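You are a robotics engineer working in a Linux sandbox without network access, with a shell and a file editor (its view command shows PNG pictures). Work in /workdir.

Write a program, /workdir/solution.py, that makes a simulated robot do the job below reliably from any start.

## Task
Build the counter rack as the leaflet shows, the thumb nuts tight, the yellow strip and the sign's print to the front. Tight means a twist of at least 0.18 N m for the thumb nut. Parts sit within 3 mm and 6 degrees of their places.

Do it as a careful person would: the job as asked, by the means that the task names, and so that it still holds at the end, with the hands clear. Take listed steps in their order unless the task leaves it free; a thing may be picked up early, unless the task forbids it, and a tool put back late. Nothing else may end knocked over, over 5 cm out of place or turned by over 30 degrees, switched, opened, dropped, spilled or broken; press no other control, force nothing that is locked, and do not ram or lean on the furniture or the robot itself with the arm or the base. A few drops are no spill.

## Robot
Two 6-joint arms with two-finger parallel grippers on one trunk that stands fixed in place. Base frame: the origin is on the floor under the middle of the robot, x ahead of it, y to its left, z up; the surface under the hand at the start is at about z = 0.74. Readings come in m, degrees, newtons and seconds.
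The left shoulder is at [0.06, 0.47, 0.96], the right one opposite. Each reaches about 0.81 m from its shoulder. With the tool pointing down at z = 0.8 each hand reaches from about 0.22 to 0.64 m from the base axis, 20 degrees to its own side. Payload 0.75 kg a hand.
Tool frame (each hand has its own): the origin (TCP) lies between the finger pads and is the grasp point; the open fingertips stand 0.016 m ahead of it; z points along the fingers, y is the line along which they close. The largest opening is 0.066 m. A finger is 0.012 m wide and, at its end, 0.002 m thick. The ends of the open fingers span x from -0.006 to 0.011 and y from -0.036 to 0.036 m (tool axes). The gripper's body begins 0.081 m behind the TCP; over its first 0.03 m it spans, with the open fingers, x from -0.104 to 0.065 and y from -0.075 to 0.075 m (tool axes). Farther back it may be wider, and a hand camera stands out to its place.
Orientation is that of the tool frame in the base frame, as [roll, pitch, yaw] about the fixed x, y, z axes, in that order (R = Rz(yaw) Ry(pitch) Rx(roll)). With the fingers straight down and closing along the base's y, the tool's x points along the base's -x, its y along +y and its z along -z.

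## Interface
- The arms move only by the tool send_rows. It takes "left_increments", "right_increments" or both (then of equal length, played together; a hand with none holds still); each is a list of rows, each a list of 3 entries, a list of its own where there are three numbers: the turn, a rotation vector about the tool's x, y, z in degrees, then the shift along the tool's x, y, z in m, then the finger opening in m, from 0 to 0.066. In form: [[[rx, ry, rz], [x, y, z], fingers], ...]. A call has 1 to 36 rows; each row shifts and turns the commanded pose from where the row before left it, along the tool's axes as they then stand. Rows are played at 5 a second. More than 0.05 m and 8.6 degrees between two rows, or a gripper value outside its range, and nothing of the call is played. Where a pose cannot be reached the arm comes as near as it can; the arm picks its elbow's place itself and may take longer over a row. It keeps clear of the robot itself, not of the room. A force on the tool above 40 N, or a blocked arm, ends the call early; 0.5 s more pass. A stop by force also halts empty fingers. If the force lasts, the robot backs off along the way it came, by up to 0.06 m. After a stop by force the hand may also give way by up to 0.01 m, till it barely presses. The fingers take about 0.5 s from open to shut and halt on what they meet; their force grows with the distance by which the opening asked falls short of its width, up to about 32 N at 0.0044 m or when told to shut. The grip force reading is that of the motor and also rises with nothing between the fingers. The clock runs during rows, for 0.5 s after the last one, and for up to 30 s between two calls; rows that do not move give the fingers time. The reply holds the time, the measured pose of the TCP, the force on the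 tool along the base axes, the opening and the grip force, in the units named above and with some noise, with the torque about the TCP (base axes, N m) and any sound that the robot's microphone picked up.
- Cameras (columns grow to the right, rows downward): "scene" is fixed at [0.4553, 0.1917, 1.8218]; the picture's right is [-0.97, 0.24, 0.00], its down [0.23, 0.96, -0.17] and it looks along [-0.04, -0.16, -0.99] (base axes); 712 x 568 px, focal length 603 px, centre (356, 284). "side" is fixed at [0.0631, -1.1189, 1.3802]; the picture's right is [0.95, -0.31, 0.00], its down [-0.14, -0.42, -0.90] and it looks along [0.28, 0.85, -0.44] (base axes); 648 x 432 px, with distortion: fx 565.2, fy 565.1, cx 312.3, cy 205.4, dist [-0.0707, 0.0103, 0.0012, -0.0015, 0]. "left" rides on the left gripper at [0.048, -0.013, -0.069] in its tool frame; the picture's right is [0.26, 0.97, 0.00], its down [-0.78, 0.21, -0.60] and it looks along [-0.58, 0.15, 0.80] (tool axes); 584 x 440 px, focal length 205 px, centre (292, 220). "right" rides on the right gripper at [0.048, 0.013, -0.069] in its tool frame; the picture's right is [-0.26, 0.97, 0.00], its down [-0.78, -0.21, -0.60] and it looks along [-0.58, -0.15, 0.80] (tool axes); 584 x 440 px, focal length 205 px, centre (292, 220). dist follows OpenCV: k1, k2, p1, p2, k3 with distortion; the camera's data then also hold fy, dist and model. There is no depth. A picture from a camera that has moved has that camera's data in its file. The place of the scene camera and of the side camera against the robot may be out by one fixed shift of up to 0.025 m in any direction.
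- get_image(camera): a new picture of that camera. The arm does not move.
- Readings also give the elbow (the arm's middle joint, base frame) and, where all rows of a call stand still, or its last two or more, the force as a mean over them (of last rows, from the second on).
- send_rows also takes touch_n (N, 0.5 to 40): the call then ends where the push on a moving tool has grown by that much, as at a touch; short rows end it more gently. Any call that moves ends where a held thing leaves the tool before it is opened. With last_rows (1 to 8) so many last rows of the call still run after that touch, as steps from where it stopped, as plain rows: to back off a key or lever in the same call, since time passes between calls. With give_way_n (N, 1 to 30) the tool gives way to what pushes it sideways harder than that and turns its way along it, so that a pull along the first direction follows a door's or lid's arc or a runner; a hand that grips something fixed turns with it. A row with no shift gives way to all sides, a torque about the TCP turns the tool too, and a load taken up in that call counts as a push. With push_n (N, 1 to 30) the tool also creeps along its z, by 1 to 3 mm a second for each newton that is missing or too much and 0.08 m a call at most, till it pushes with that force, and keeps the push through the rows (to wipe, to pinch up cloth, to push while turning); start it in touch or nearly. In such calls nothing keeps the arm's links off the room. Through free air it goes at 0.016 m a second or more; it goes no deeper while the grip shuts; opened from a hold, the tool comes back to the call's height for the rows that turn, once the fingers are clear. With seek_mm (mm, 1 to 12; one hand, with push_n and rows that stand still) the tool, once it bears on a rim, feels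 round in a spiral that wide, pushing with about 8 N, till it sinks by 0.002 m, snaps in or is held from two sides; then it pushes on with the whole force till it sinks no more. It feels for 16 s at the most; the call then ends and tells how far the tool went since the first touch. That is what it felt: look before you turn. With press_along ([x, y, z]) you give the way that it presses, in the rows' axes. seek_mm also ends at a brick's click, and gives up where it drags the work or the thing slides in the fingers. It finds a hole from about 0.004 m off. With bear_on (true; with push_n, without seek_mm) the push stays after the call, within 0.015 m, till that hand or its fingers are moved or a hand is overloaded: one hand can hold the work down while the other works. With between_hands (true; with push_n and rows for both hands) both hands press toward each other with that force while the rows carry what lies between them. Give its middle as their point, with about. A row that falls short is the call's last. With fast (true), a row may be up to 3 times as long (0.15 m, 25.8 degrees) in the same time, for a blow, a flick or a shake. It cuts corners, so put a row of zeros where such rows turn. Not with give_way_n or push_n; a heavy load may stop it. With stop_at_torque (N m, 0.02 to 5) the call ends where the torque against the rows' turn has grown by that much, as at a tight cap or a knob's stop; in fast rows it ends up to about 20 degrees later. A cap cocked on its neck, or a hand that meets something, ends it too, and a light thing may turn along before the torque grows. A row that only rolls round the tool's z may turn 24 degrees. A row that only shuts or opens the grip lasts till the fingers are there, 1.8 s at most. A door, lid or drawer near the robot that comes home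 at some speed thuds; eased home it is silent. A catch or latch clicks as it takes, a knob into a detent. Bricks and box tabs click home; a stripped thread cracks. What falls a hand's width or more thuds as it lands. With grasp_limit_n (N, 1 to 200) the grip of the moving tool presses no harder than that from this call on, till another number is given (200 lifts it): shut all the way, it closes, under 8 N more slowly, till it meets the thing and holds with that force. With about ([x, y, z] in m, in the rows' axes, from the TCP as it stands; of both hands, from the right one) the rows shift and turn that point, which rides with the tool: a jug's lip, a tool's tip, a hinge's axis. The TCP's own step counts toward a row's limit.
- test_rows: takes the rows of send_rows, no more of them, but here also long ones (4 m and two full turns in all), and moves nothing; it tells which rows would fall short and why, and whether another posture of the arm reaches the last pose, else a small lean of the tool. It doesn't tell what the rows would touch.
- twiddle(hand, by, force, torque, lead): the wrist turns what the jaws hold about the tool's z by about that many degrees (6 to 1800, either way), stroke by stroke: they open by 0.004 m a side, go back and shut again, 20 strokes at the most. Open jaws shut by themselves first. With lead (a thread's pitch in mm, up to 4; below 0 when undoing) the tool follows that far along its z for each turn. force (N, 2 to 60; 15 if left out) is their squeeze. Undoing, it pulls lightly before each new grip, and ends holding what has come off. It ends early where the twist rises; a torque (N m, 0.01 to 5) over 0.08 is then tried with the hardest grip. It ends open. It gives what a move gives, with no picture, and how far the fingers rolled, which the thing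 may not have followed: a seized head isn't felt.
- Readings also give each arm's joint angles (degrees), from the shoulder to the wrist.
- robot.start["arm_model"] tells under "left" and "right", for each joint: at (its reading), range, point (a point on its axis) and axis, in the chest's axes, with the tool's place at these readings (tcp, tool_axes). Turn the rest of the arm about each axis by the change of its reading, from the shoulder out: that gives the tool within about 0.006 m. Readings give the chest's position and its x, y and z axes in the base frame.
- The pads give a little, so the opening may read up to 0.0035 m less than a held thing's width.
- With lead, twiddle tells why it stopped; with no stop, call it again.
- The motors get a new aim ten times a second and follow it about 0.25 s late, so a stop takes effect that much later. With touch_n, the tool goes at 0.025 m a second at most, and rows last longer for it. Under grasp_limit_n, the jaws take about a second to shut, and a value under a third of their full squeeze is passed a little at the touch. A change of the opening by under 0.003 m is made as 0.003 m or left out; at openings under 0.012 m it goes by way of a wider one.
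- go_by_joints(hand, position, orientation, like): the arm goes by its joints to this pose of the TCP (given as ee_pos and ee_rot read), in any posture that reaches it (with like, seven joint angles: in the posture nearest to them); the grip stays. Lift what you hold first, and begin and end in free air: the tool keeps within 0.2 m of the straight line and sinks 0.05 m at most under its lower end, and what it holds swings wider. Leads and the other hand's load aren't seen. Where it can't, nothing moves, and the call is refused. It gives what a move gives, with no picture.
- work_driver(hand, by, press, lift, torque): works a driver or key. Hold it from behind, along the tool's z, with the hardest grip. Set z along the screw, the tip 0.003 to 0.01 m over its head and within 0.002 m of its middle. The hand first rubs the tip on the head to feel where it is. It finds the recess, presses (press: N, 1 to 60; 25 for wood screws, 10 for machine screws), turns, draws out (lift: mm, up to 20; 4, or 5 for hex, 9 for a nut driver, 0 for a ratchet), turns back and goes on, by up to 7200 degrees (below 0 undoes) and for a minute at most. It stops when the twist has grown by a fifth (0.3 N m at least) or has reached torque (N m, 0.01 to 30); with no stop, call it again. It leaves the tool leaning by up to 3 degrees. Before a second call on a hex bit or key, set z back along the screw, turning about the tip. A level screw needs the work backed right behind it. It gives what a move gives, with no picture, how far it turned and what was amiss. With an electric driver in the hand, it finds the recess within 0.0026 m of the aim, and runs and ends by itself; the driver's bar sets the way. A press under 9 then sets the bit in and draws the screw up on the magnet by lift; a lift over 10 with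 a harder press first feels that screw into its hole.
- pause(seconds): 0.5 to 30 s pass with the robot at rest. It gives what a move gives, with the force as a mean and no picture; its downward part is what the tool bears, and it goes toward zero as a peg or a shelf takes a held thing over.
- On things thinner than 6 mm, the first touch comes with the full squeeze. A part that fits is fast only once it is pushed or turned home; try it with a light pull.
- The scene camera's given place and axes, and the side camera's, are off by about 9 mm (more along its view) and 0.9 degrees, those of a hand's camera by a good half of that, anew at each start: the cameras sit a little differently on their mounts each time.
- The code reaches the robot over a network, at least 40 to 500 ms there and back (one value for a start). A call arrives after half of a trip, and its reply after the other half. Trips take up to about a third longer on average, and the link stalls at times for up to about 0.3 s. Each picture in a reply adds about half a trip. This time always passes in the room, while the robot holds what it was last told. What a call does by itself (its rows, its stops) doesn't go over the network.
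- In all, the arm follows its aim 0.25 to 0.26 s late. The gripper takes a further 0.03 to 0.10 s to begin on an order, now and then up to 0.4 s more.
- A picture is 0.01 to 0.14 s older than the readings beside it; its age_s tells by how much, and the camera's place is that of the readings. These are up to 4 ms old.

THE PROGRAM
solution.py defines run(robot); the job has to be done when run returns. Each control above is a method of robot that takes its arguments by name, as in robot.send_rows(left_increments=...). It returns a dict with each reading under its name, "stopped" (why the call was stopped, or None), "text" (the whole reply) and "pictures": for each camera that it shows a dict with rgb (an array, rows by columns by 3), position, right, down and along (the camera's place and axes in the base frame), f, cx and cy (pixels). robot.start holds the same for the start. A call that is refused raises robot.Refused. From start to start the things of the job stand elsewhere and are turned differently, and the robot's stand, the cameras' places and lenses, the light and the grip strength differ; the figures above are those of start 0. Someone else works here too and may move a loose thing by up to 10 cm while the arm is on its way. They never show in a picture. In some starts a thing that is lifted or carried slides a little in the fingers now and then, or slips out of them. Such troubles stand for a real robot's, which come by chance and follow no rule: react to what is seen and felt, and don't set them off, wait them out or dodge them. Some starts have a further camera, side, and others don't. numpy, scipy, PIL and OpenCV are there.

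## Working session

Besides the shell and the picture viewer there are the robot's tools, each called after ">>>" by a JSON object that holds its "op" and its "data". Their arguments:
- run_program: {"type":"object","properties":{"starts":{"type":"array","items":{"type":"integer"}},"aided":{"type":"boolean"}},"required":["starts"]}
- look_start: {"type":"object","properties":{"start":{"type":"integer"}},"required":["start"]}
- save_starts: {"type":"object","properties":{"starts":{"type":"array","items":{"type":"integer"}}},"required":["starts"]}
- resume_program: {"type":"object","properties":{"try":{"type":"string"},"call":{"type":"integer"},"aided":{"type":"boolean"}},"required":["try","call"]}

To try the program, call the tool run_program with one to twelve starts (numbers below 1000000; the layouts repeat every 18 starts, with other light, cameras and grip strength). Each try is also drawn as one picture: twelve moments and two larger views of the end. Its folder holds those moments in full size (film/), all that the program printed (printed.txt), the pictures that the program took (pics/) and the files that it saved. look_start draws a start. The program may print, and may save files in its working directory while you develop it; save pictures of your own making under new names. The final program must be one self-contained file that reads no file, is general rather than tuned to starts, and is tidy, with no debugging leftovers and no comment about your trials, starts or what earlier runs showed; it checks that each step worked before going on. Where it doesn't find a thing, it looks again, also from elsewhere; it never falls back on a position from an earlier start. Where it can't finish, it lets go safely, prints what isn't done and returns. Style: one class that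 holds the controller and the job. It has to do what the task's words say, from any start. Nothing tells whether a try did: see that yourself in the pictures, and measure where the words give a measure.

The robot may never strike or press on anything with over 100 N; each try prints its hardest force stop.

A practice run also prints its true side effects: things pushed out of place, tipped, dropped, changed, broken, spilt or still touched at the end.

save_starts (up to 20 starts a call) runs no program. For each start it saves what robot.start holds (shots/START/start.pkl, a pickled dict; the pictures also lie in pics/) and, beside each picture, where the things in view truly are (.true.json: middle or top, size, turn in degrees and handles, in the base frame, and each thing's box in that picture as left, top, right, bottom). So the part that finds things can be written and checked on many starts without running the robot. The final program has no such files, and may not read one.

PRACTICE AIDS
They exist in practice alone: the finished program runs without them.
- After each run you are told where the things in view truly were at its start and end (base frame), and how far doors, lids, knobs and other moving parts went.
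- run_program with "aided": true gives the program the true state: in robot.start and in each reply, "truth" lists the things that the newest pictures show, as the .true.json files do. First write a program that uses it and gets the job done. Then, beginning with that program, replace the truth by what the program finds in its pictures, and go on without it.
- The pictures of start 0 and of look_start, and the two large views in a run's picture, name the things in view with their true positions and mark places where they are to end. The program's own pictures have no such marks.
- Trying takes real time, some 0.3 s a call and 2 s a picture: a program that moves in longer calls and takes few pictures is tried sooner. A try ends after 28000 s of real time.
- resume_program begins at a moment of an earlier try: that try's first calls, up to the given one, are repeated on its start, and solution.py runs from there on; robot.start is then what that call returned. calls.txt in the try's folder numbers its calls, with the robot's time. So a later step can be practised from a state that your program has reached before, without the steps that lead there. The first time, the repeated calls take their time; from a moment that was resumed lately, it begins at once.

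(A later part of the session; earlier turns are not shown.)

```bash
cd /workdir; cat src/p5_control.py
```

```text
class RackBuilder:
    """Controls both arms, measures with the cameras and does the job."""

    def __init__(self, robot):
        self.robot = robot
        self.reading = robot.start
        self.arms = {}
        for hand in HANDS:
            self.arms[hand] = SimpleNamespace(grip=OPEN, offset=np.zeros(6), rated_mount=None, mount=None,
                                              held=None, hold=None)
            self.lose_aim(hand)
        self.scene_fix = self.table_edge = self.watcher = self.watched = None
        self.base, self.pan, self.leaflet, post_board, sign_board = self.parts = [
            make_part(kind, np.eye(4)) for kind in ("base", "pan", "leaflet", "post board", "sign board")]
        self.guard = make_part("guard", shift(0, STAND_Y, BOARD), sign_board)
        self.sign = make_part("sign", shift(0, HOLDER_Y, BOARD), sign_board)
        self.parts += [self.guard, self.sign] + [make_part("post", shift(x, y, BOARD), post_board) for x, y in CUPS]

    # ---------------------------------------------------------------- readings

    def read_pose(self, hand):
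        rotation = Rotation.from_euler("xyz", self.reading[hand + "_ee_rot"], degrees=True)
        return pose(self.reading[hand + "_ee_pos"], rotation.as_matrix())

    def read_joints(self, hand):
        return backward(hand, self.read_pose(hand))

    def joints(self, hand):
        return self.read_joints(hand) + self.arms[hand].offset

    def tool(self, hand):
        return forward(hand, self.joints(hand))

    def opening(self, hand):
        return self.reading[hand + "_opening"]

    # ---------------------------------------------------------------- moving

    def rows_to(self, hand, aim, pieces):
        """Rows that take the commanded pose to these joint aims, rounded as the robot rounds them."""
        arm, rows = self.arms[hand], []
        for left in range(pieces, 0, -1):
            step = to_twist(inverse(arm.command) @ forward(hand, aim)) / left
            turning, shifting = np.round(step[3:] / DEG, 2), np.round(step[:3], 4)
            rows.append([turning.tolist(), shifting.tolist(), arm.grip])
            arm.command = arm.command @ from_twist(np.r_[shifting, turning * DEG])
        arm.aim = np.array(aim)
        return rows

    def rows_along(self, aims):
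        """Rows that take one or both arms through lists of joint aims."""
        rows = {hand: [] for hand in aims}
        for targets in zip(*aims.values()):
            steps = np.array([to_twist(inverse(self.arms[hand].command) @ forward(hand, aim))
                              for hand, aim in zip(aims, targets)])
            pieces = 1 + int(max(norm(steps[:, :3]).max() / 0.049, norm(steps[:, 3:]).max() / (8.4 * DEG)))
            for hand, aim in zip(aims, targets):
                rows[hand] += self.rows_to(hand, aim, pieces)
        return rows

    def rows_still(self, hand, count, opening=None):
        """Rows that leave the arm at rest and may open or shut the fingers."""
        arm = self.arms[hand]
        arm.grip = arm.grip if opening is None else opening
        return [[[0, 0, 0], [0, 0, 0], arm.grip]] * count

    def rows_roll(self, hand, angle, step):
        """Rows that only roll the tool, in steps of at most this size."""
        arm, count = self.arms[hand], 1 + int(abs(angle) / step)
        degrees = round(float(angle / count / DEG), 2)
        rolled = np.eye(6)[5] * count * degrees * DEG
        arm.command, arm.aim, arm.goal = arm.command @ turn(2, rolled[5]), arm.aim + rolled, arm.goal + rolled
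        return [[[0, 0, degrees], [0, 0, 0], arm.grip]] * count

    def send(self, rows, **options):
        """Plays each hand's rows and tells whether they got to their end; a stop not asked for is a fault."""
        for first in range(0, max(map(len, rows.values())), 36):
            chunk, played = {hand + "_increments": part[first:first + 36] for hand, part in rows.items()}, False
            try:
                self.reading = self.robot.send_rows(**chunk, **options)
                stop = self.reading["stopped"] or ""
                played = not stop and not any("out of reach" in key for key in self.reading)
            finally:
                for hand in () if played else rows:
                    self.lose_aim(hand)
            if "left the tool" in stop:
                for hand in rows:
                    if hand + " hand" in stop or len(rows) == 1:
                        self.lose_part(hand)
            if stop and not ("stop_at_torque" in options and "torque" in stop):
                raise RuntimeError(stop)
            if not played:
                return False
        return True

    def play(self, aims, rest=0):
        return self.send({hand: rows + self.rows_still(hand, rest) for hand, rows in self.rows_along(aims).items()})

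    def lose_aim(self, hand):
        """After a call that left the commanded pose unknown, takes it to be where the arm rests."""
        arm = self.arms[hand]
        arm.goal, arm.way, arm.bias, arm.aim_known = self.joints(hand), np.zeros(6), np.zeros(6), False
        arm.aim = self.aim_for(hand, arm.goal)
        arm.command = forward(hand, arm.aim)

    def regain_aim(self, hand):
        """Lets the robot's own planner take up the aim, which makes the commanded pose known again."""
        arm = self.arms[hand]
        angles = Rotation.from_matrix(arm.command[:3, :3]).as_euler("xyz", degrees=True)
        self.reading = self.robot.go_by_joints(hand=hand, position=arm.command[:3, 3].tolist(),
                                               orientation=angles.tolist())
        arm.aim_known = not self.reading["stopped"]

    def aim_for(self, hand, q):
        arm = self.arms[hand]
        return q - arm.offset + lag(q, arm.way) + arm.bias

    def aims_along(self, paths, speed):
        """Aims for paths of true joint angles, easing in and out and leading each joint by its friction."""
        effort = 1e-9
        for hand, path in paths.items():
            tools = [forward(hand, q) for q in path]
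            steps = np.array([to_twist(inverse(a) @ b) for a, b in zip(tools, tools[1:])])
            effort = np.maximum(effort, np.maximum(norm(steps[:, :3]) / (0.2 * speed), norm(steps[:, 3:]) / (8 * DEG)))
        done = np.r_[0, np.cumsum(effort)]
        count = int(done[-1]) + 3
        pace = np.minimum(1, np.minimum(np.arange(1, count + 1) / 2, np.arange(count, 0, -1) / 3))
        aims = {hand: [] for hand in paths}
        for hand, path in paths.items():
            arm = self.arms[hand]
            for mark in np.cumsum(pace) / pace.sum() * done[-1]:
                q = np.array([np.interp(mark, done, column) for column in np.transpose(path)])
                arm.way = np.clip(arm.way + (q - arm.goal) / (0.06 * DEG), -1, 1)
                arm.goal = q
                aims[hand].append(self.aim_for(hand, q))
        return aims

    def follow(self, paths, speed=0.2, rest=1):
        return self.play(self.aims_along(paths, speed), rest)

    def planned(self, hand):
        """The pose that the tool was last sent to."""
        return forward(hand, self.arms[hand].goal)

    def straight(self, hand, goal):
        start = self.planned(hand)
        count = 2 + int(norm(to_twist(inverse(start) @ goal) * [1, 1, 1, 0.15, 0.15, 0.15]) / 0.01)
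        return [backward(hand, blend(start, goal, share)) for share in np.linspace(0, 1, count)]

    def move(self, hand, goal, speed=0.08, rest=1):
        return self.follow({hand: self.straight(hand, goal)}, speed, rest)

    def rise(self, hand, height, speed=0.08):
        self.move(hand, self.raised(hand, self.planned(hand), self.planned(hand)[2, 3] + height), speed)

    def settle(self, hand, goal, point=PINCH, across=0.7 * MM, angle=0.8 * DEG):
        """Brings a point of the tool frame to where the goal has it.

        The joints stick, so small nudges don't work. The arm backs off upwards and comes again with
        every joint turning, which repeats well, and takes the last miss into account.
        """
        arm, q = self.arms[hand], backward(hand, goal)
        weights = 1 / np.array([across, across, 2 * MM, angle, angle, angle])
        rates = jacobian(hand, q, apply(goal, point)) * weights[:, None]
        run = q - backward(hand, self.raised(hand, goal, goal[2, 3] + 0.008))
        limit = (3 if arm.held else 1.2) * DEG

        def miss(target):
            tool = self.tool(hand)
            return np.r_[apply(target, point) - apply(tool, point), to_twist(target @ inverse(tool))[3:]] * weights

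        for attempt in range(6):
            error = miss(goal)
            if max(norm(error[:2]), abs(error[2]), norm(error[3:])) < 1 + 0.15 * attempt:
                if norm(q - arm.goal) > 1e-6:
                    arm.bias, arm.goal = arm.bias + arm.goal - q, q
                return True
            way = np.where(np.abs(run) > 0.1 * DEG, np.sign(run), np.where(arm.way < 0, -1, 1))
            step = np.linalg.solve(rates.T @ rates + np.eye(6) / DEG ** 2, rates.T @ miss(self.planned(hand)))
            arm.bias = np.clip(arm.bias + (0.9 if attempt < 2 else 0.6) * step * (arm.way == way), -limit, limit)
            start = q - way * np.maximum(np.abs(run), 0.45 * DEG)
            aims = [aim for leg in ([arm.goal, start], [start, q]) for aim in self.aims_along({hand: leg}, 0.03)[hand]]
            if not self.play({hand: aims}, rest=2):
                break
        return False

    def pressing_aim(self, hand, force):
        """The aim that leads the joints by as much as makes the tool press with this force."""
        arm = self.arms[hand]
        lead = jacobian(hand, arm.goal, self.planned(hand)[:3, 3])[:3].T @ force / STIFFNESS
        return arm.goal - arm.offset + lag(arm.goal, np.clip(lead / (0.3 * DEG), -1, 1)) + arm.bias + lead

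    def relax(self, hand):
        """Takes the aim back to where the arm stands, so that it presses no more."""
        arm = self.arms[hand]
        arm.goal, arm.way = self.joints(hand), np.zeros(6)
        self.play({hand: np.linspace(arm.aim, self.aim_for(hand, arm.goal), 4)[1:]})

    def set_grip(self, hand, opening):
        self.send({hand: self.rows_still(hand, 2, opening)})

    # ---------------------------------------------------------------- keeping clear

    def others(self, hand, ignore):
        """The solids of all parts but these and of the hands but this one."""
        for holder, arm in self.arms.items():
            if arm.held:
                arm.held.place = self.tool(holder) @ arm.hold
        hands = without(HANDS, [hand, *ignore])
        return (solids_of(without(self.parts, ignore))
                + [solid for other in hands for solid in moved(self.tool(other), HAND_SOLIDS)])

    def clearances(self, hand, tools, opening, ignore=(), loaded=True):
        """How far the hand, with what it holds, is from everything else at each of these poses."""
        arm, points = self.arms[hand], hand_points(opening)
        if arm.held and loaded:
            points = np.vstack([points, apply(arm.hold, arm.held.points)])
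        swept = np.vstack([apply(tool, points) for tool in tools])
        gaps = distances(swept, [TABLE_TOP] + self.others(hand, [arm.held, *ignore]), 0.05).reshape(len(tools), -1)
        return (gaps - 0.04 * np.clip(-points[:, 2], 0, 0.1)).min(1)

    def raised(self, hand, tool, height):
        """The pose lifted to a height and drawn towards the shoulder as far as the reach demands."""
        lifted = shift(z=max(0, height - tool[2, 3])) @ tool
        wrist = to_wrist(hand, lifted)
        reach = max(REACH - 0.01, norm(to_wrist(hand, tool)))
        excess = norm(wrist[:2]) - np.sqrt(max(reach ** 2 - wrist[2] ** 2, 0.01))
        return shift(*(-max(excess, 0) * unit(wrist[:2]))) @ lifted

    def route(self, hand, start, goal, height):
        up, down = ([backward(hand, self.raised(hand, tool, z))
                     for z in np.linspace(tool[2, 3], height, 1 + max(0, int((height - tool[2, 3]) / 0.01)))]
                    for tool in (start, goal))
        count = 2 + int(np.abs(up[-1] - down[-1]).max() / (3 * DEG))
        return up + list(np.linspace(up[-1], down[-1], count)) + down[::-1]

    def travel(self, hand, goal, grip=None, speed=0.2, rest=2):
        """Goes to a pose through free air by the lowest route that keeps clear of everything known."""
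        arm, start = self.arms[hand], self.planned(hand)
        opening = max(self.opening(hand), grip or 0)
        routes = []
        for height in np.r_[0, np.arange(min(start[2, 3], goal[2, 3]) + 0.02, 1.12, 0.02)]:
            path = self.route(hand, start, goal, height)
            tools = np.array([forward(hand, q) for q in path])
            gaps = self.clearances(hand, tools, opening)
            # Near its ends a route may pass closer to things, as far as the ends themselves do.
            needed = np.min([gaps[end] - 3 * MM + 0.4 * norm(tools[:, :2, 3] - tools[end, :2, 3])
                             + 0.04 * norm(tools[:, :3, 0] - tools[end, :3, 0]) for end in (0, -1)], 0)
            routes.append(((gaps - np.minimum(needed, 0.025)).min(), path))
            if routes[-1][0] >= 0:
                break
        margin, path = max(routes, key=lambda route: route[0])
        if margin < -0.012:
            raise RuntimeError("the %s hand has no clear way" % hand)
        if not arm.aim_known:
            self.regain_aim(hand)
        if not arm.held:
            arm.bias = np.zeros(6)
        arm.grip = arm.grip if grip is None else grip
        if not self.follow({hand: path}, speed, rest):
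            raise RuntimeError("the %s arm fell short on its way" % hand)

    def park(self, hand):
        aside = pointing(hand, (0.3, 0.68 * SIDE[hand], 1.05), np.pi)
        if norm(to_twist(inverse(aside) @ self.tool(hand))[:3]) > 0.04:
            self.travel(hand, aside, rest=0)

    def make_room(self, hand, spot):
        """Parks the other hand if it is near a spot where this one is to work."""
        if norm((self.tool(OTHER[hand])[:3, 3] - spot)[:2]) < 0.36:
            self.park(OTHER[hand])

    # ---------------------------------------------------------------- seeing

    def picture(self, camera):
        return self.robot.get_image(camera=camera)["pictures"][camera]

    def look(self, hand):
        """A view from a hand's camera, with the camera and the tool at their true poses."""
        arm, picture = self.arms[hand], self.picture(hand)
        if arm.rated_mount is None:
            arm.mount = arm.rated_mount = inverse(self.read_pose(hand)) @ camera_pose(picture)
        joints = backward(hand, camera_pose(picture) @ inverse(arm.rated_mount))
        tool = forward(hand, joints + arm.offset)
        view = make_view(picture, tool @ arm.mount)
        view.hand, view.joints, view.tool, view.opening, view.doubt = hand, joints, tool, self.opening(hand), 1.5
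        mask_fingers(view, tool, view.opening)
        return view

    def vantage(self, hand, points, span, yaw=0, lean=0, ignore=(), aside=0):
        """A clear pose from which the hand's camera sees all the points above its fingers.

        It comes as near as it can to this distance, heading (from the shoulder's side) and lean, in degrees.
        """
        points = np.reshape(points, (-1, 3))
        centre, screens = points.mean(0), self.others(hand, ignore)
        inward = heading(SHOULDER[hand] - centre) + aside * DEG
        options = grid((0, 0.03, 0.06, 0.1), (0, 30, -30, 60, -60, 90, -90, 180), np.arange(0, 80, 8),
                       (0, 20, -20, 40, -40, 65, -65))
        costs = np.abs(options - [0, 0, lean, 0]) @ [30, 1 / 40, 1 / 12, 1 / 45]
        for farther, spin, tilt, swing in options[np.argsort(costs, kind="stable")]:
            spot = LENS + (span + farther) * np.array([-0.16, 0, 1])
            tool = (pose(centre) @ turn(2, inward + swing * DEG) @ turn(1, tilt * DEG)
                    @ turn(2, (yaw + spin - swing) * DEG) @ turn(0, np.pi) @ pose(-spot))
            x, y, z = (apply(inverse(tool), points) - LENS).T
            if ((x < 0.14 * z) & (x > -0.5 * z) & (np.abs(y) < 0.6 * z)).all() and reachable(hand, tool, REACH - 0.012):
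                eye = apply(tool, LENS)
                covered = hidden(points + 0.016 * unit(eye - points), eye, screens).any()
                if not covered and self.clearances(hand, [tool], OPEN) > 0.025:
                    return tool
        raise RuntimeError("the %s hand can't get a view" % hand)

    def find_mount(self, hand, views):
        """Finds from the fingers' outline how the camera sits on the hand."""
        arm = self.arms[hand]
        for view in views:
            view.camera, view.free, view.slopes = arm.rated_mount, np.ones_like(view.free), {}
        outline, basis = (lambda eye: finger_outline(views[0].opening)), spread(np.eye(4), arm.rated_mount, 5, 0.35)
        start = seek(views, outline, np.eye(4), basis, scales=(10, 7, 5, 3, 2, 1.5))
        found = fit(views, outline, np.eye(4), basis, start=start)
        if found.share < 0.6:
            raise RuntimeError("the %s fingers aren't seen" % hand)
        arm.mount = inverse(found.place) @ arm.rated_mount
        arm.fingers = (arm.mount, found.information / len(views))

    def solve_offsets(self, base, sightings):
        """Fits joint offsets, camera mounts and the base's place to views of the base; gives the misfits."""
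        def root(information, floor):
            return np.linalg.inv(np.linalg.cholesky(np.linalg.inv(information + np.eye(6)) + floor @ floor.T))

        def unpack(x):
            for i, hand in enumerate(HANDS):
                arm = self.arms[hand]
                arm.offset = x[12 * i:12 * i + 6]
                if arm.rated_mount is not None:
                    arm.mount = arm.rated_mount @ from_twist(x[12 * i + 6:12 * i + 12])
            base.place = shift(*x[24:27]) @ first @ turn(2, x[27])

        def residuals(x):
            unpack(x)
            terms = [weight @ to_twist(inverse(seen) @ inverse(forward(hand, q + self.arms[hand].offset)
                                                               @ self.arms[hand].mount) @ base.place)
                     for (hand, q, seen, _), weight in zip(sightings, weights)]
            terms += [weight @ to_twist(self.arms[hand].fingers[0] @ inverse(self.arms[hand].mount))
                      for hand, weight in finger_weights.items()]
            return np.r_[np.ravel(terms), x / scale]

        first = level(base.place, TABLE)
        scale = np.r_[np.tile(np.r_[[1.5 * DEG] * 6, [5 * MM] * 3, [0.35 * DEG] * 3], 2), 0.02, 0.02, 0.001, 0.1]
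        weights = [root(information, spread(seen, np.eye(4), 0.5, 0.1)) for _, _, seen, information in sightings]
        finger_weights = {hand: root(self.arms[hand].fingers[1], spread(np.eye(4), np.eye(4), 0.3, 0.15))
                          for hand in {sighting[0] for sighting in sightings}}
        solution = least_squares(residuals, np.zeros(28), x_scale=scale, loss="soft_l1", f_scale=2)
        return norm(residuals(solution.x)[:6 * len(sightings)].reshape(-1, 6))

    def calibrate(self, base):
        """Views the base from several sides with each hand to learn where the hands truly are."""
        sightings = []
        for hand in HANDS:
            for k, (roll, span, tilt) in enumerate(((0, 0.27, 0), (70, 0.22, 0), (140, 0.25, 16), (-90, 0.24, 8))):
                self.travel(hand, self.vantage(hand, base.place[:3, 3], span, SIDE[hand] * roll, tilt, [base]), OPEN)
                view = self.look(hand)
                if k == 0:
                    self.find_mount(hand, [view])
                    view.camera, view.slopes = view.tool @ self.arms[hand].mount, {}
                    mask_fingers(view, view.tool, view.opening)
                doubt = (10, 2.2) if k == 0 else (5, 1.2)
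                basis = np.hstack([spread(base.place, view.camera, *doubt),
                                   spread(base.place, base.place, (doubt[0], doubt[0], 0), (0, 0, doubt[1]))])
                found = locate([view], base.outline, base.place, basis, self.others(hand, [base]))
                if found.share > 0.45 and found.count > 80:
                    sightings.append((hand, view.joints, inverse(view.camera) @ found.place, found.information))
                    self.solve_offsets(base, sightings)
                    self.arms[hand].goal = self.joints(hand)
            self.park(hand)
            if sum(sighting[0] == hand for sighting in sightings) < 3:
                raise RuntimeError("the %s hand doesn't see the base" % hand)
```

```bash
cd /workdir; cat src/p6_survey.py src/p7_hands.py
```

```text
    # ---------------------------------------------------------------- finding things

    def of_kind(self, kind):
        return [part for part in self.parts if part.kind == kind]

    def with_load(self, part):
        return [part] + [other for other in self.parts if other.carrier is part]

    def shift_parts(self, parts, change):
        for part in parts:
            part.place = change @ part.place

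    def find(self, parts, view, doubt, swivel, guess=None):
        """Fits resting parts as one to a view; they may be this far (mm, degrees) from where they are expected."""
        guess = parts[0].place if guess is None else guess
        basis = spread(guess, pose(guess[:3, 3]), (doubt, doubt, 1.5), (0.2, 0.2, swivel))
        if parts[0].kind in FLAT:
            basis = combined(basis, spread(guess, view.camera, view.doubt, 0.3))
        found = locate([view], joined(parts), guess, basis, self.others(view.hand, parts))
        found.seen = found.count >= 15 and found.share >= 0.45
        if not found.seen:
            found.place, found.doubt = guess, basis
        found.change = found.place @ inverse(parts[0].place)
        return found

    def sight(self, parts, view, doubt, swivel):
        """Measures resting parts and takes along what they carry or are fitted to."""
        found, main = self.find(parts, view, doubt, swivel), parts[0]
        self.shift_parts(self.with_load(self.base if main is self.pan and main.fitted else main), found.change)
        return found

    def overhead(self):
        picture = self.picture("scene")
        fix, doubt = (np.eye(4), 12) if self.scene_fix is None else (self.scene_fix, 3)
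        view = make_view(picture, fix @ camera_pose(picture))
        view.hand, view.doubt = None, doubt
        return view

    def overviews(self):
        """Views of the table: from the scene camera, and then, if more are wanted, from each hand."""
        for hand in HANDS:
            self.park(hand)
        yield self.overhead()
        for hand in HANDS[::-1]:
            for side in (0.3, 0.05):
                if self.arms[hand].held is None:
                    self.travel(hand, pointing(hand, (0.36, side * SIDE[hand], 1.06), 0, 20 * DEG)
                                @ turn(2, -SIDE[hand] * np.pi / 4), OPEN)
                    yield self.look(hand)
            self.park(hand)

    def spot_flat(self, part, view, taken):
        """Looks for a flat thing with its load where it was, and else at the rectangles that are like it."""
        parts = self.with_load(part)
        best = self.find(parts, view, 6, 2) if part.place[2, 3] > TABLE / 2 else None
        top = self.pan if part is self.base and self.pan.fitted else part
        contrast, step, edge = FLAT[top.kind]
        plan, half = make_plan(view, TABLE + top.place[2, 3] - part.place[2, 3] + edge), part.solids[0].half[:2]
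        for _ in range(3):
            if best is not None and best.share > 0.66:
                break
            place = best_rectangle(plan, contrast, step, half, taken)
            taken = taken + footprint(place, half)
            for guess in (place, place @ turn(2, np.pi)):
                found = self.find(parts, view, 5, 2, guess)
                if best is None or found.merit > best.merit:
                    best = found
        if best.share < 0.55:
            return False
        self.shift_parts(parts, level(best.place, TABLE) @ inverse(part.place))
        part.examined = False
        return True

    def floor_at(self, view, pixel, above):
        """The spot on the table or on a flat thing that has something this far above it at a pixel."""
        spots = [on_plane(view, pixel, TABLE + above) - above * UP]
        for part in self.parts:
            if part.kind in FLAT:
                plate = part.solids[0].half
                spot = on_plane(view, pixel, part.place[2, 3] + 2 * plate[2] + above) - above * UP
                if (np.abs(apply(inverse(part.place), spot)) < plate)[:2].all():
                    spots.append(spot)
        return max(spots, key=lambda spot: spot[2])

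    def spot_nuts(self, view):
        """Takes red patches of a nut's size that nothing known accounts for to be the missing nuts."""
        eye = view.camera[:3, 3]
        for area, pixel in red_spots(view):
            spot = self.floor_at(view, pixel, NECK_HEIGHT)
            middle = spot + NECK_HEIGHT * UP
            size = np.sqrt(area) * norm(middle - eye) / view.focal
            known = solids_of(self.of_kind("nut") + [self.sign, self.leaflet])
            if (len(self.of_kind("nut")) < 4 and 0.015 < size < 0.05 and reachable_spot(spot)
                    and not hidden((middle + 0.02 * unit(middle - eye))[None], eye, known, 6 * MM)[0]):
                self.parts.append(make_part("nut", pose(spot)))

    def survey(self):
        """Finds the flat things with their loads, and the nuts that aren't known."""
        missing = [part for part in self.parts if part.kind in FLAT and not part.fitted
                   and all(arm.held is not part for arm in self.arms.values())]
        taken = []
        for view in self.overviews():
            if view.hand is None:
                plan = make_plan(view, TABLE)
                self.leaflet.place, self.table_edge = leaflet_place(plan), table_edge(plan)
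                taken = footprint(self.leaflet.place @ shift(y=0.15), (0.21, 0.15))
            for part in list(missing):
                if self.spot_flat(part, view, taken):
                    missing = without(missing, [part])
                    taken = taken + footprint(part.place, part.solids[0].half)
            self.spot_nuts(view)
            if not missing and len(self.of_kind("nut")) == 4:
                break
        if missing:
            raise RuntimeError("the %s isn't found" % missing[0].kind)

    def get_bearings(self):
        """Surveys the table, calibrates the hands on the base, and the scene camera after them."""
        self.scene_fix = None
        self.survey()
        surveyed, rest = self.base.place, without(self.parts, [self.base])
        self.calibrate(self.base)
        found = self.find([self.base], self.overhead(), 3, 1, surveyed)
        if not found.seen:
            raise RuntimeError("the base has been moved")
        self.scene_fix = inverse(found.change)
        self.shift_parts(rest, self.base.place @ inverse(surveyed))
        self.parts = without(self.parts, self.of_kind("nut"))
        self.survey()

    def nearer_hand(self, part):
        return min(HANDS, key=lambda hand: norm(part.place[:3, 3] - SHOULDER[hand]))

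    def close_look(self, part, span, lean, aside=0):
        """A view of a part from the hand that is nearer to it."""
        hand, middle = self.nearer_hand(part), apply(part.place, part.points.mean(0))
        self.make_room(hand, middle)
        self.travel(hand, self.vantage(hand, middle, span, 0, lean, self.with_load(part), aside), OPEN)
        return self.look(hand)

    def examine(self, part):
        """Takes a close look at a flat thing or the sign, to measure it and to tell its front from its rear."""
        if part.examined:
            return
        parts, view = self.with_load(part), self.close_look(part, 0.22, 32)
        found = max((self.find(parts, view, 6, 2, part.place @ turn(2, yaw)) for yaw in (0, np.pi)),
                    key=lambda option: option.merit)
        if not found.seen:
            raise RuntimeError("the %s isn't where it was" % part.kind)
        self.shift_parts(parts, found.change)
        part.examined = True

    def examine_nut(self, nut):
        """Looks at a nut from above and from the side to learn how it lies."""
        if nut.examined:
            return
        views = [self.close_look(nut, 0.15, 8), self.close_look(nut, 0.15, 40, 50)]
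        middle, options = apply(nut.place, (0, 0, NUT_HEIGHT / 2)), []
        spot = self.floor_at(views[0], project(views[0], middle), NUT_HEIGHT / 2)
        for guess in resting_poses(spot, NUT_RADIUS, NUT_HEIGHT):
            centre = pose(apply(guess, (0, 0, NUT_HEIGHT / 2)))
            turns = (8, 8, 12) if abs(guess[2, 2]) < 0.5 else (0.5, 0.5, 0)
            fits = [locate([view], nut.outline, guess, spread(guess, centre, (5, 5, 2.5), turns),
                           self.others(view.hand, [nut])) for view in views]
            axes = [found.place[:3, 2] for found in fits]
            options.append((sum(found.share for found in fits) - angle_between(*axes) - 0.1 * (turns[0] > 1),
                            blend(fits[0].place, fits[1].place, 0.5)))
        score, place = max(options, key=lambda option: option[0])
        if score < 0.9:
            self.parts = without(self.parts, [nut])
            raise RuntimeError("a nut isn't where it was")
        nut.place, nut.examined = place, True

    # ---------------------------------------------------------------- handling

    def stance(self, hand, places, grip, opening, rise, ignore, limit=np.inf):
        """Of the places that a part may have, the best one for this grip, with its cost.

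        The hand has to be clear of other things there and able to rise.
        """
        tools, best = places @ grip, (limit, None)
        leans = np.arccos(np.clip(-tools[:, 2, 2], -1, 1)) / (30 * DEG) + 4 * np.abs(tools[:, 2, 1])
        for index in np.argsort(leans, kind="stable"):
            if leans[index] >= min(best[0], 2.4):
                break
            q = backward(hand, tools[index])
            cost = leans[index] + 0.3 * (q[5] / np.pi) ** 2 + 0.3 * q[3] ** 2
            lifted = [shift(z=z) @ tools[index] for z in (0, rise / 2, rise)]
            if cost < best[0] and all(reachable(hand, tool) for tool in lifted):
                lifted += [self.raised(hand, tools[index], tools[index][2, 3] + z) for z in (0.06, 0.12)]
                gaps = self.clearances(hand, lifted, opening, [OTHER[hand], *ignore], loaded=False)
                cost += 30 * np.maximum(0, 0.015 - gaps).sum()
                if gaps.min() > 2 * MM and cost < best[0]:
                    best = cost, places[index]
        return best if best[1] is not None else (np.inf, None)

    def choose_grip(self, hands, part, seats, rise, grips=None):
        """The hand and the grip that suit both the part's place and one of the seats, or None."""
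        style, best = STYLES[part.kind], SimpleNamespace(cost=np.inf, hand=None)
        takes = (flat_side_up(part.place) if style.spins is ROUND else part.place) @ style.takes
        if not seats:
            return None
        puts = np.concatenate([seat @ style.spins for seat in seats])
        options = [(cost, np.arccos(np.clip(-(takes @ grip)[:, 2, 2].min(), -1, 1)) / (30 * DEG),
                    np.arccos(np.clip(-(puts @ grip)[:, 2, 2].min(), -1, 1)) / (30 * DEG), grip)
                   for cost, grip in grips or style.grips]
        for cost, least_take, least_put, grip in sorted(options, key=lambda option: sum(option[:3])):
            for hand in hands:
                if cost + least_take + least_put >= best.cost or max(least_take, least_put) > 2.4:
                    break
                taking, take = self.stance(hand, takes, grip, style.opening, style.lift, [part],
                                           best.cost - cost - least_put)
                if take is not None:
                    putting, put = self.stance(hand, puts, grip, style.opening, rise, [part], best.cost - cost - taking)
                    if put is not None:
                        best = SimpleNamespace(cost=cost + taking + putting, hand=hand, grip=grip, seat=put,
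                                               take=inverse(part.place) @ take)
        return best if best.hand else None

    def pick(self, part, choice):
        """Takes a part with the chosen grip, lifts it and checks how it sits in the fingers."""
        hand, arm, style = choice.hand, self.arms[choice.hand], STYLES[part.kind]
        tool = part.place @ choice.take @ choice.grip
        self.make_room(hand, tool[:3, 3])
        self.travel(hand, self.raised(hand, tool, tool[2, 3] + style.hover), style.opening)
        found = self.find([part], self.look(hand), 3.5, 0 if style.spins is ROUND and part.place[2, 2] > 0.9 else 2)
        if not found.seen:
            part.examined = False
            raise RuntimeError("the %s isn't where it was" % part.kind)
        part.place = found.place
        tool = part.place @ choice.take @ choice.grip
        self.move(hand, shift(z=0.012) @ tool)
        self.settle(hand, shift(z=0.012) @ tool, across=MM)
        self.move(hand, tool, 0.04)
        local = inverse(self.tool(hand)) @ part.place @ choice.take
        self.set_grip(hand, 0)
        arm.held, arm.hold = part, shift(y=-apply(local, apply(choice.grip, PINCH))[1]) @ local
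        part.carrier = None
        self.rise(hand, style.lift, 0.05)
        self.check_hold(hand, self.look(hand), 1.5)

    def lose_part(self, hand):
        """Notes that the fingers no longer hold their part, which will have to be looked for."""
        part, self.arms[hand].held = self.arms[hand].held, None
        if part is not None:
            part.examined = False
            if part.kind == "nut":
                self.parts = without(self.parts, [part])

    def check_hold(self, hand, view, wide=1.0):
        """Measures with the hand's own camera how the held part sits in the fingers; gives the doubt left."""
        arm, fits = self.arms[hand], []
        guess = view.tool @ arm.hold
        basis = spread(guess, view.tool @ pose(PINCH), *STYLES[arm.held.kind].play)
        for scale in (wide, 4):
            fits.append(locate([view], arm.held.outline, guess, scale * basis, self.others(hand, [arm.held])))
            if fits[-1].share > 0.55:
                break
        found = max(fits, key=lambda option: option.merit - option.strain)
        if found.count < 15 or found.share < 0.4:
            return 2 * basis
        arm.hold = inverse(view.tool) @ found.place
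        return found.doubt

    def post_watcher(self, hand, rack, seat):
        """Brings the other hand to where its camera sees the held part go onto its seat, if there is such a place."""
        arm, watcher, self.watched = self.arms[hand], OTHER[hand], None
        entry, feet = STYLES[arm.held.kind].entry, STYLES[arm.held.kind].feet
        marks = np.vstack([apply(seat, feet + (entry + z) * UP) for z in (0.004, arm.held.points[:, 2].max() / 2)]
                          + [apply(rack[0].place, 0.02 * UP)])
        ghosts = [make_part("hand", shift(z=z) @ seat @ inverse(arm.hold)) for z in (0, entry + 0.04)]
        self.parts += ghosts
        try:
            goal = self.vantage(watcher, marks, 0.2, 0, 40, [arm.held, hand])
        except RuntimeError:
            return
        finally:
            self.parts = without(self.parts, ghosts)
        self.travel(watcher, goal, OPEN)
        found = self.find(rack, self.look(watcher), 6, 2)
        if not found.seen:
            raise RuntimeError("the rack isn't where it was")
        self.watched = found.place

    def watch(self, rack, part, doubt):
        """Measures with the watching hand's camera where a part is against the rack; gives its twist, or None."""
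        view = self.look(self.watcher)
        reference = self.find(rack, view, 1.5, 0.5, self.watched)
        if not reference.seen:
            raise RuntimeError("the rack isn't where it was")
        self.watched, screens = reference.place, moved(reference.change, self.others(view.hand, [part]))
        found = locate([view], part.outline, reference.change @ part.place, doubt, screens)
        if found.count >= 15 and found.share >= 0.4:
            return to_twist(inverse(reference.change @ part.place) @ found.place)
        return None

    def measure(self, hand, rack, doubt):
        """Updates how the held part sits in the fingers and where the rack is, from one or both cameras."""
        arm, view = self.arms[hand], self.look(hand)
        own = self.check_hold(hand, view)
        found, part = self.sight(rack, view, doubt, doubt / 4), arm.held
        part.place = self.tool(hand) @ arm.hold
        if self.watched is not None:
            own = combined(own, spread(part.place, part.place, 0.4, 0.4))
            both = combined(own, adjoint(part.place, found.place) @ found.doubt, spread(part.place, part.place, 0.5, 0.1))
            twist = self.watch(rack, part, both)
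            if twist is not None:
                seen_at = part.place @ from_twist(twist)
                arm.hold = arm.hold @ from_twist(own @ own.T @ np.linalg.solve(both @ both.T, twist))
                part.place = self.tool(hand) @ arm.hold
                self.shift_parts(self.with_load(self.base), part.place @ inverse(seen_at))
                return
        if not found.seen:
            raise RuntimeError("the %s can't be seen against the rack" % part.kind)

    def miss(self, part, seat):
        """How far a part's feet are beside and above their places, and how far it is tilted."""
        feet, local = STYLES[part.kind].feet, inverse(seat) @ part.place
        offsets = apply(local, feet) - feet
        return norm(offsets[:, :2]).max(), offsets[:, 2].max(), tilt_of(local)

    def insert(self, hand, rack, local):
        """Lowers the held part onto its seat, which is given in the frame of the rack's first part."""
        arm, part = self.arms[hand], self.arms[hand].held
        style = STYLES[part.kind]

        def over(height):
            return shift(z=height) @ rack[0].place @ local @ inverse(arm.hold)

        high = self.raised(hand, over(style.entry + 0.01), over(style.entry + 0.03)[2, 3])
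        self.travel(hand, high)
        for _ in range(4):
            self.measure(hand, rack, 4)
            for _ in range(4):
                self.move(hand, over(style.entry + 0.005), 0.05)
                self.settle(hand, over(style.entry + 0.005), arm.hold[:3, 3], angle=0.5 * DEG)
                self.measure(hand, rack, 1.5)
                beside, _, tilt = self.miss(part, rack[0].place @ local)
                if beside < 1.1 * MM and tilt < tilt_of(local) + 1.5 * DEG:
                    break
            start = self.planned(hand)
            for depth in sorted({min(0.014, style.entry + 0.007), style.entry + 0.007}):
                self.move(hand, shift(z=-depth) @ start, 0.03, rest=2)
                if self.tool(hand)[2, 3] > start[2, 3] - depth + 0.005:
                    break
            self.measure(hand, rack, 1.5)
            _, above, tilt = self.miss(part, rack[0].place @ local)
            if above < 2.5 * MM and tilt < tilt_of(local) + 2.5 * DEG:
                return
            self.move(hand, self.raised(hand, start, start[2, 3] + 0.015), 0.05)
        raise RuntimeError("the %s doesn't go into its place" % part.kind)

    def let_go(self, hand):
        arm = self.arms[hand]
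        self.relax(hand)
        part, arm.held = arm.held, None
        part.place = self.tool(hand) @ arm.hold
        self.set_grip(hand, STYLES[part.kind].opening)
        self.rise(hand, 0.05)

    def set_down(self, hand, seat):
        """Puts the held part down on a flat spot."""
        arm, part = self.arms[hand], self.arms[hand].held
        tool = seat @ inverse(arm.hold)
        self.make_room(hand, seat[:3, 3])
        self.travel(hand, self.raised(hand, tool, tool[2, 3] + 0.03))
        self.check_hold(hand, self.look(hand))
        self.move(hand, shift(z=0.012) @ seat @ inverse(arm.hold))
        self.move(hand, shift(z=-0.005) @ seat @ inverse(arm.hold), 0.03, rest=2)
        self.let_go(hand)
        part.place, part.examined = seat, False

    def free_spots(self, part, room):
        """Spots on the table and in the fitted pan with this much room round them."""
        spots = grid(self.table_edge + np.arange(0.09, 0.35, 0.06), np.arange(-0.56, 0.57, 0.07), [TABLE])
        solids = [solid for other in without(self.parts, [part])
                  for solid in footprint(other.place @ other.solids[0].frame, other.solids[0].half)]
        spots = spots[distances(spots, solids, 1) > room]
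        if self.pan.fitted and room < 0.05:
            inside = apply(self.pan.place, grid((-0.04, 0, 0.04), (-0.035, 0.015), [PAN_FLOOR]))
            nuts = solids_of(without(self.of_kind("nut"), [part]))
            spots = np.vstack([inside[distances(inside, nuts, 1) > 0.035], spots])
        return spots
```

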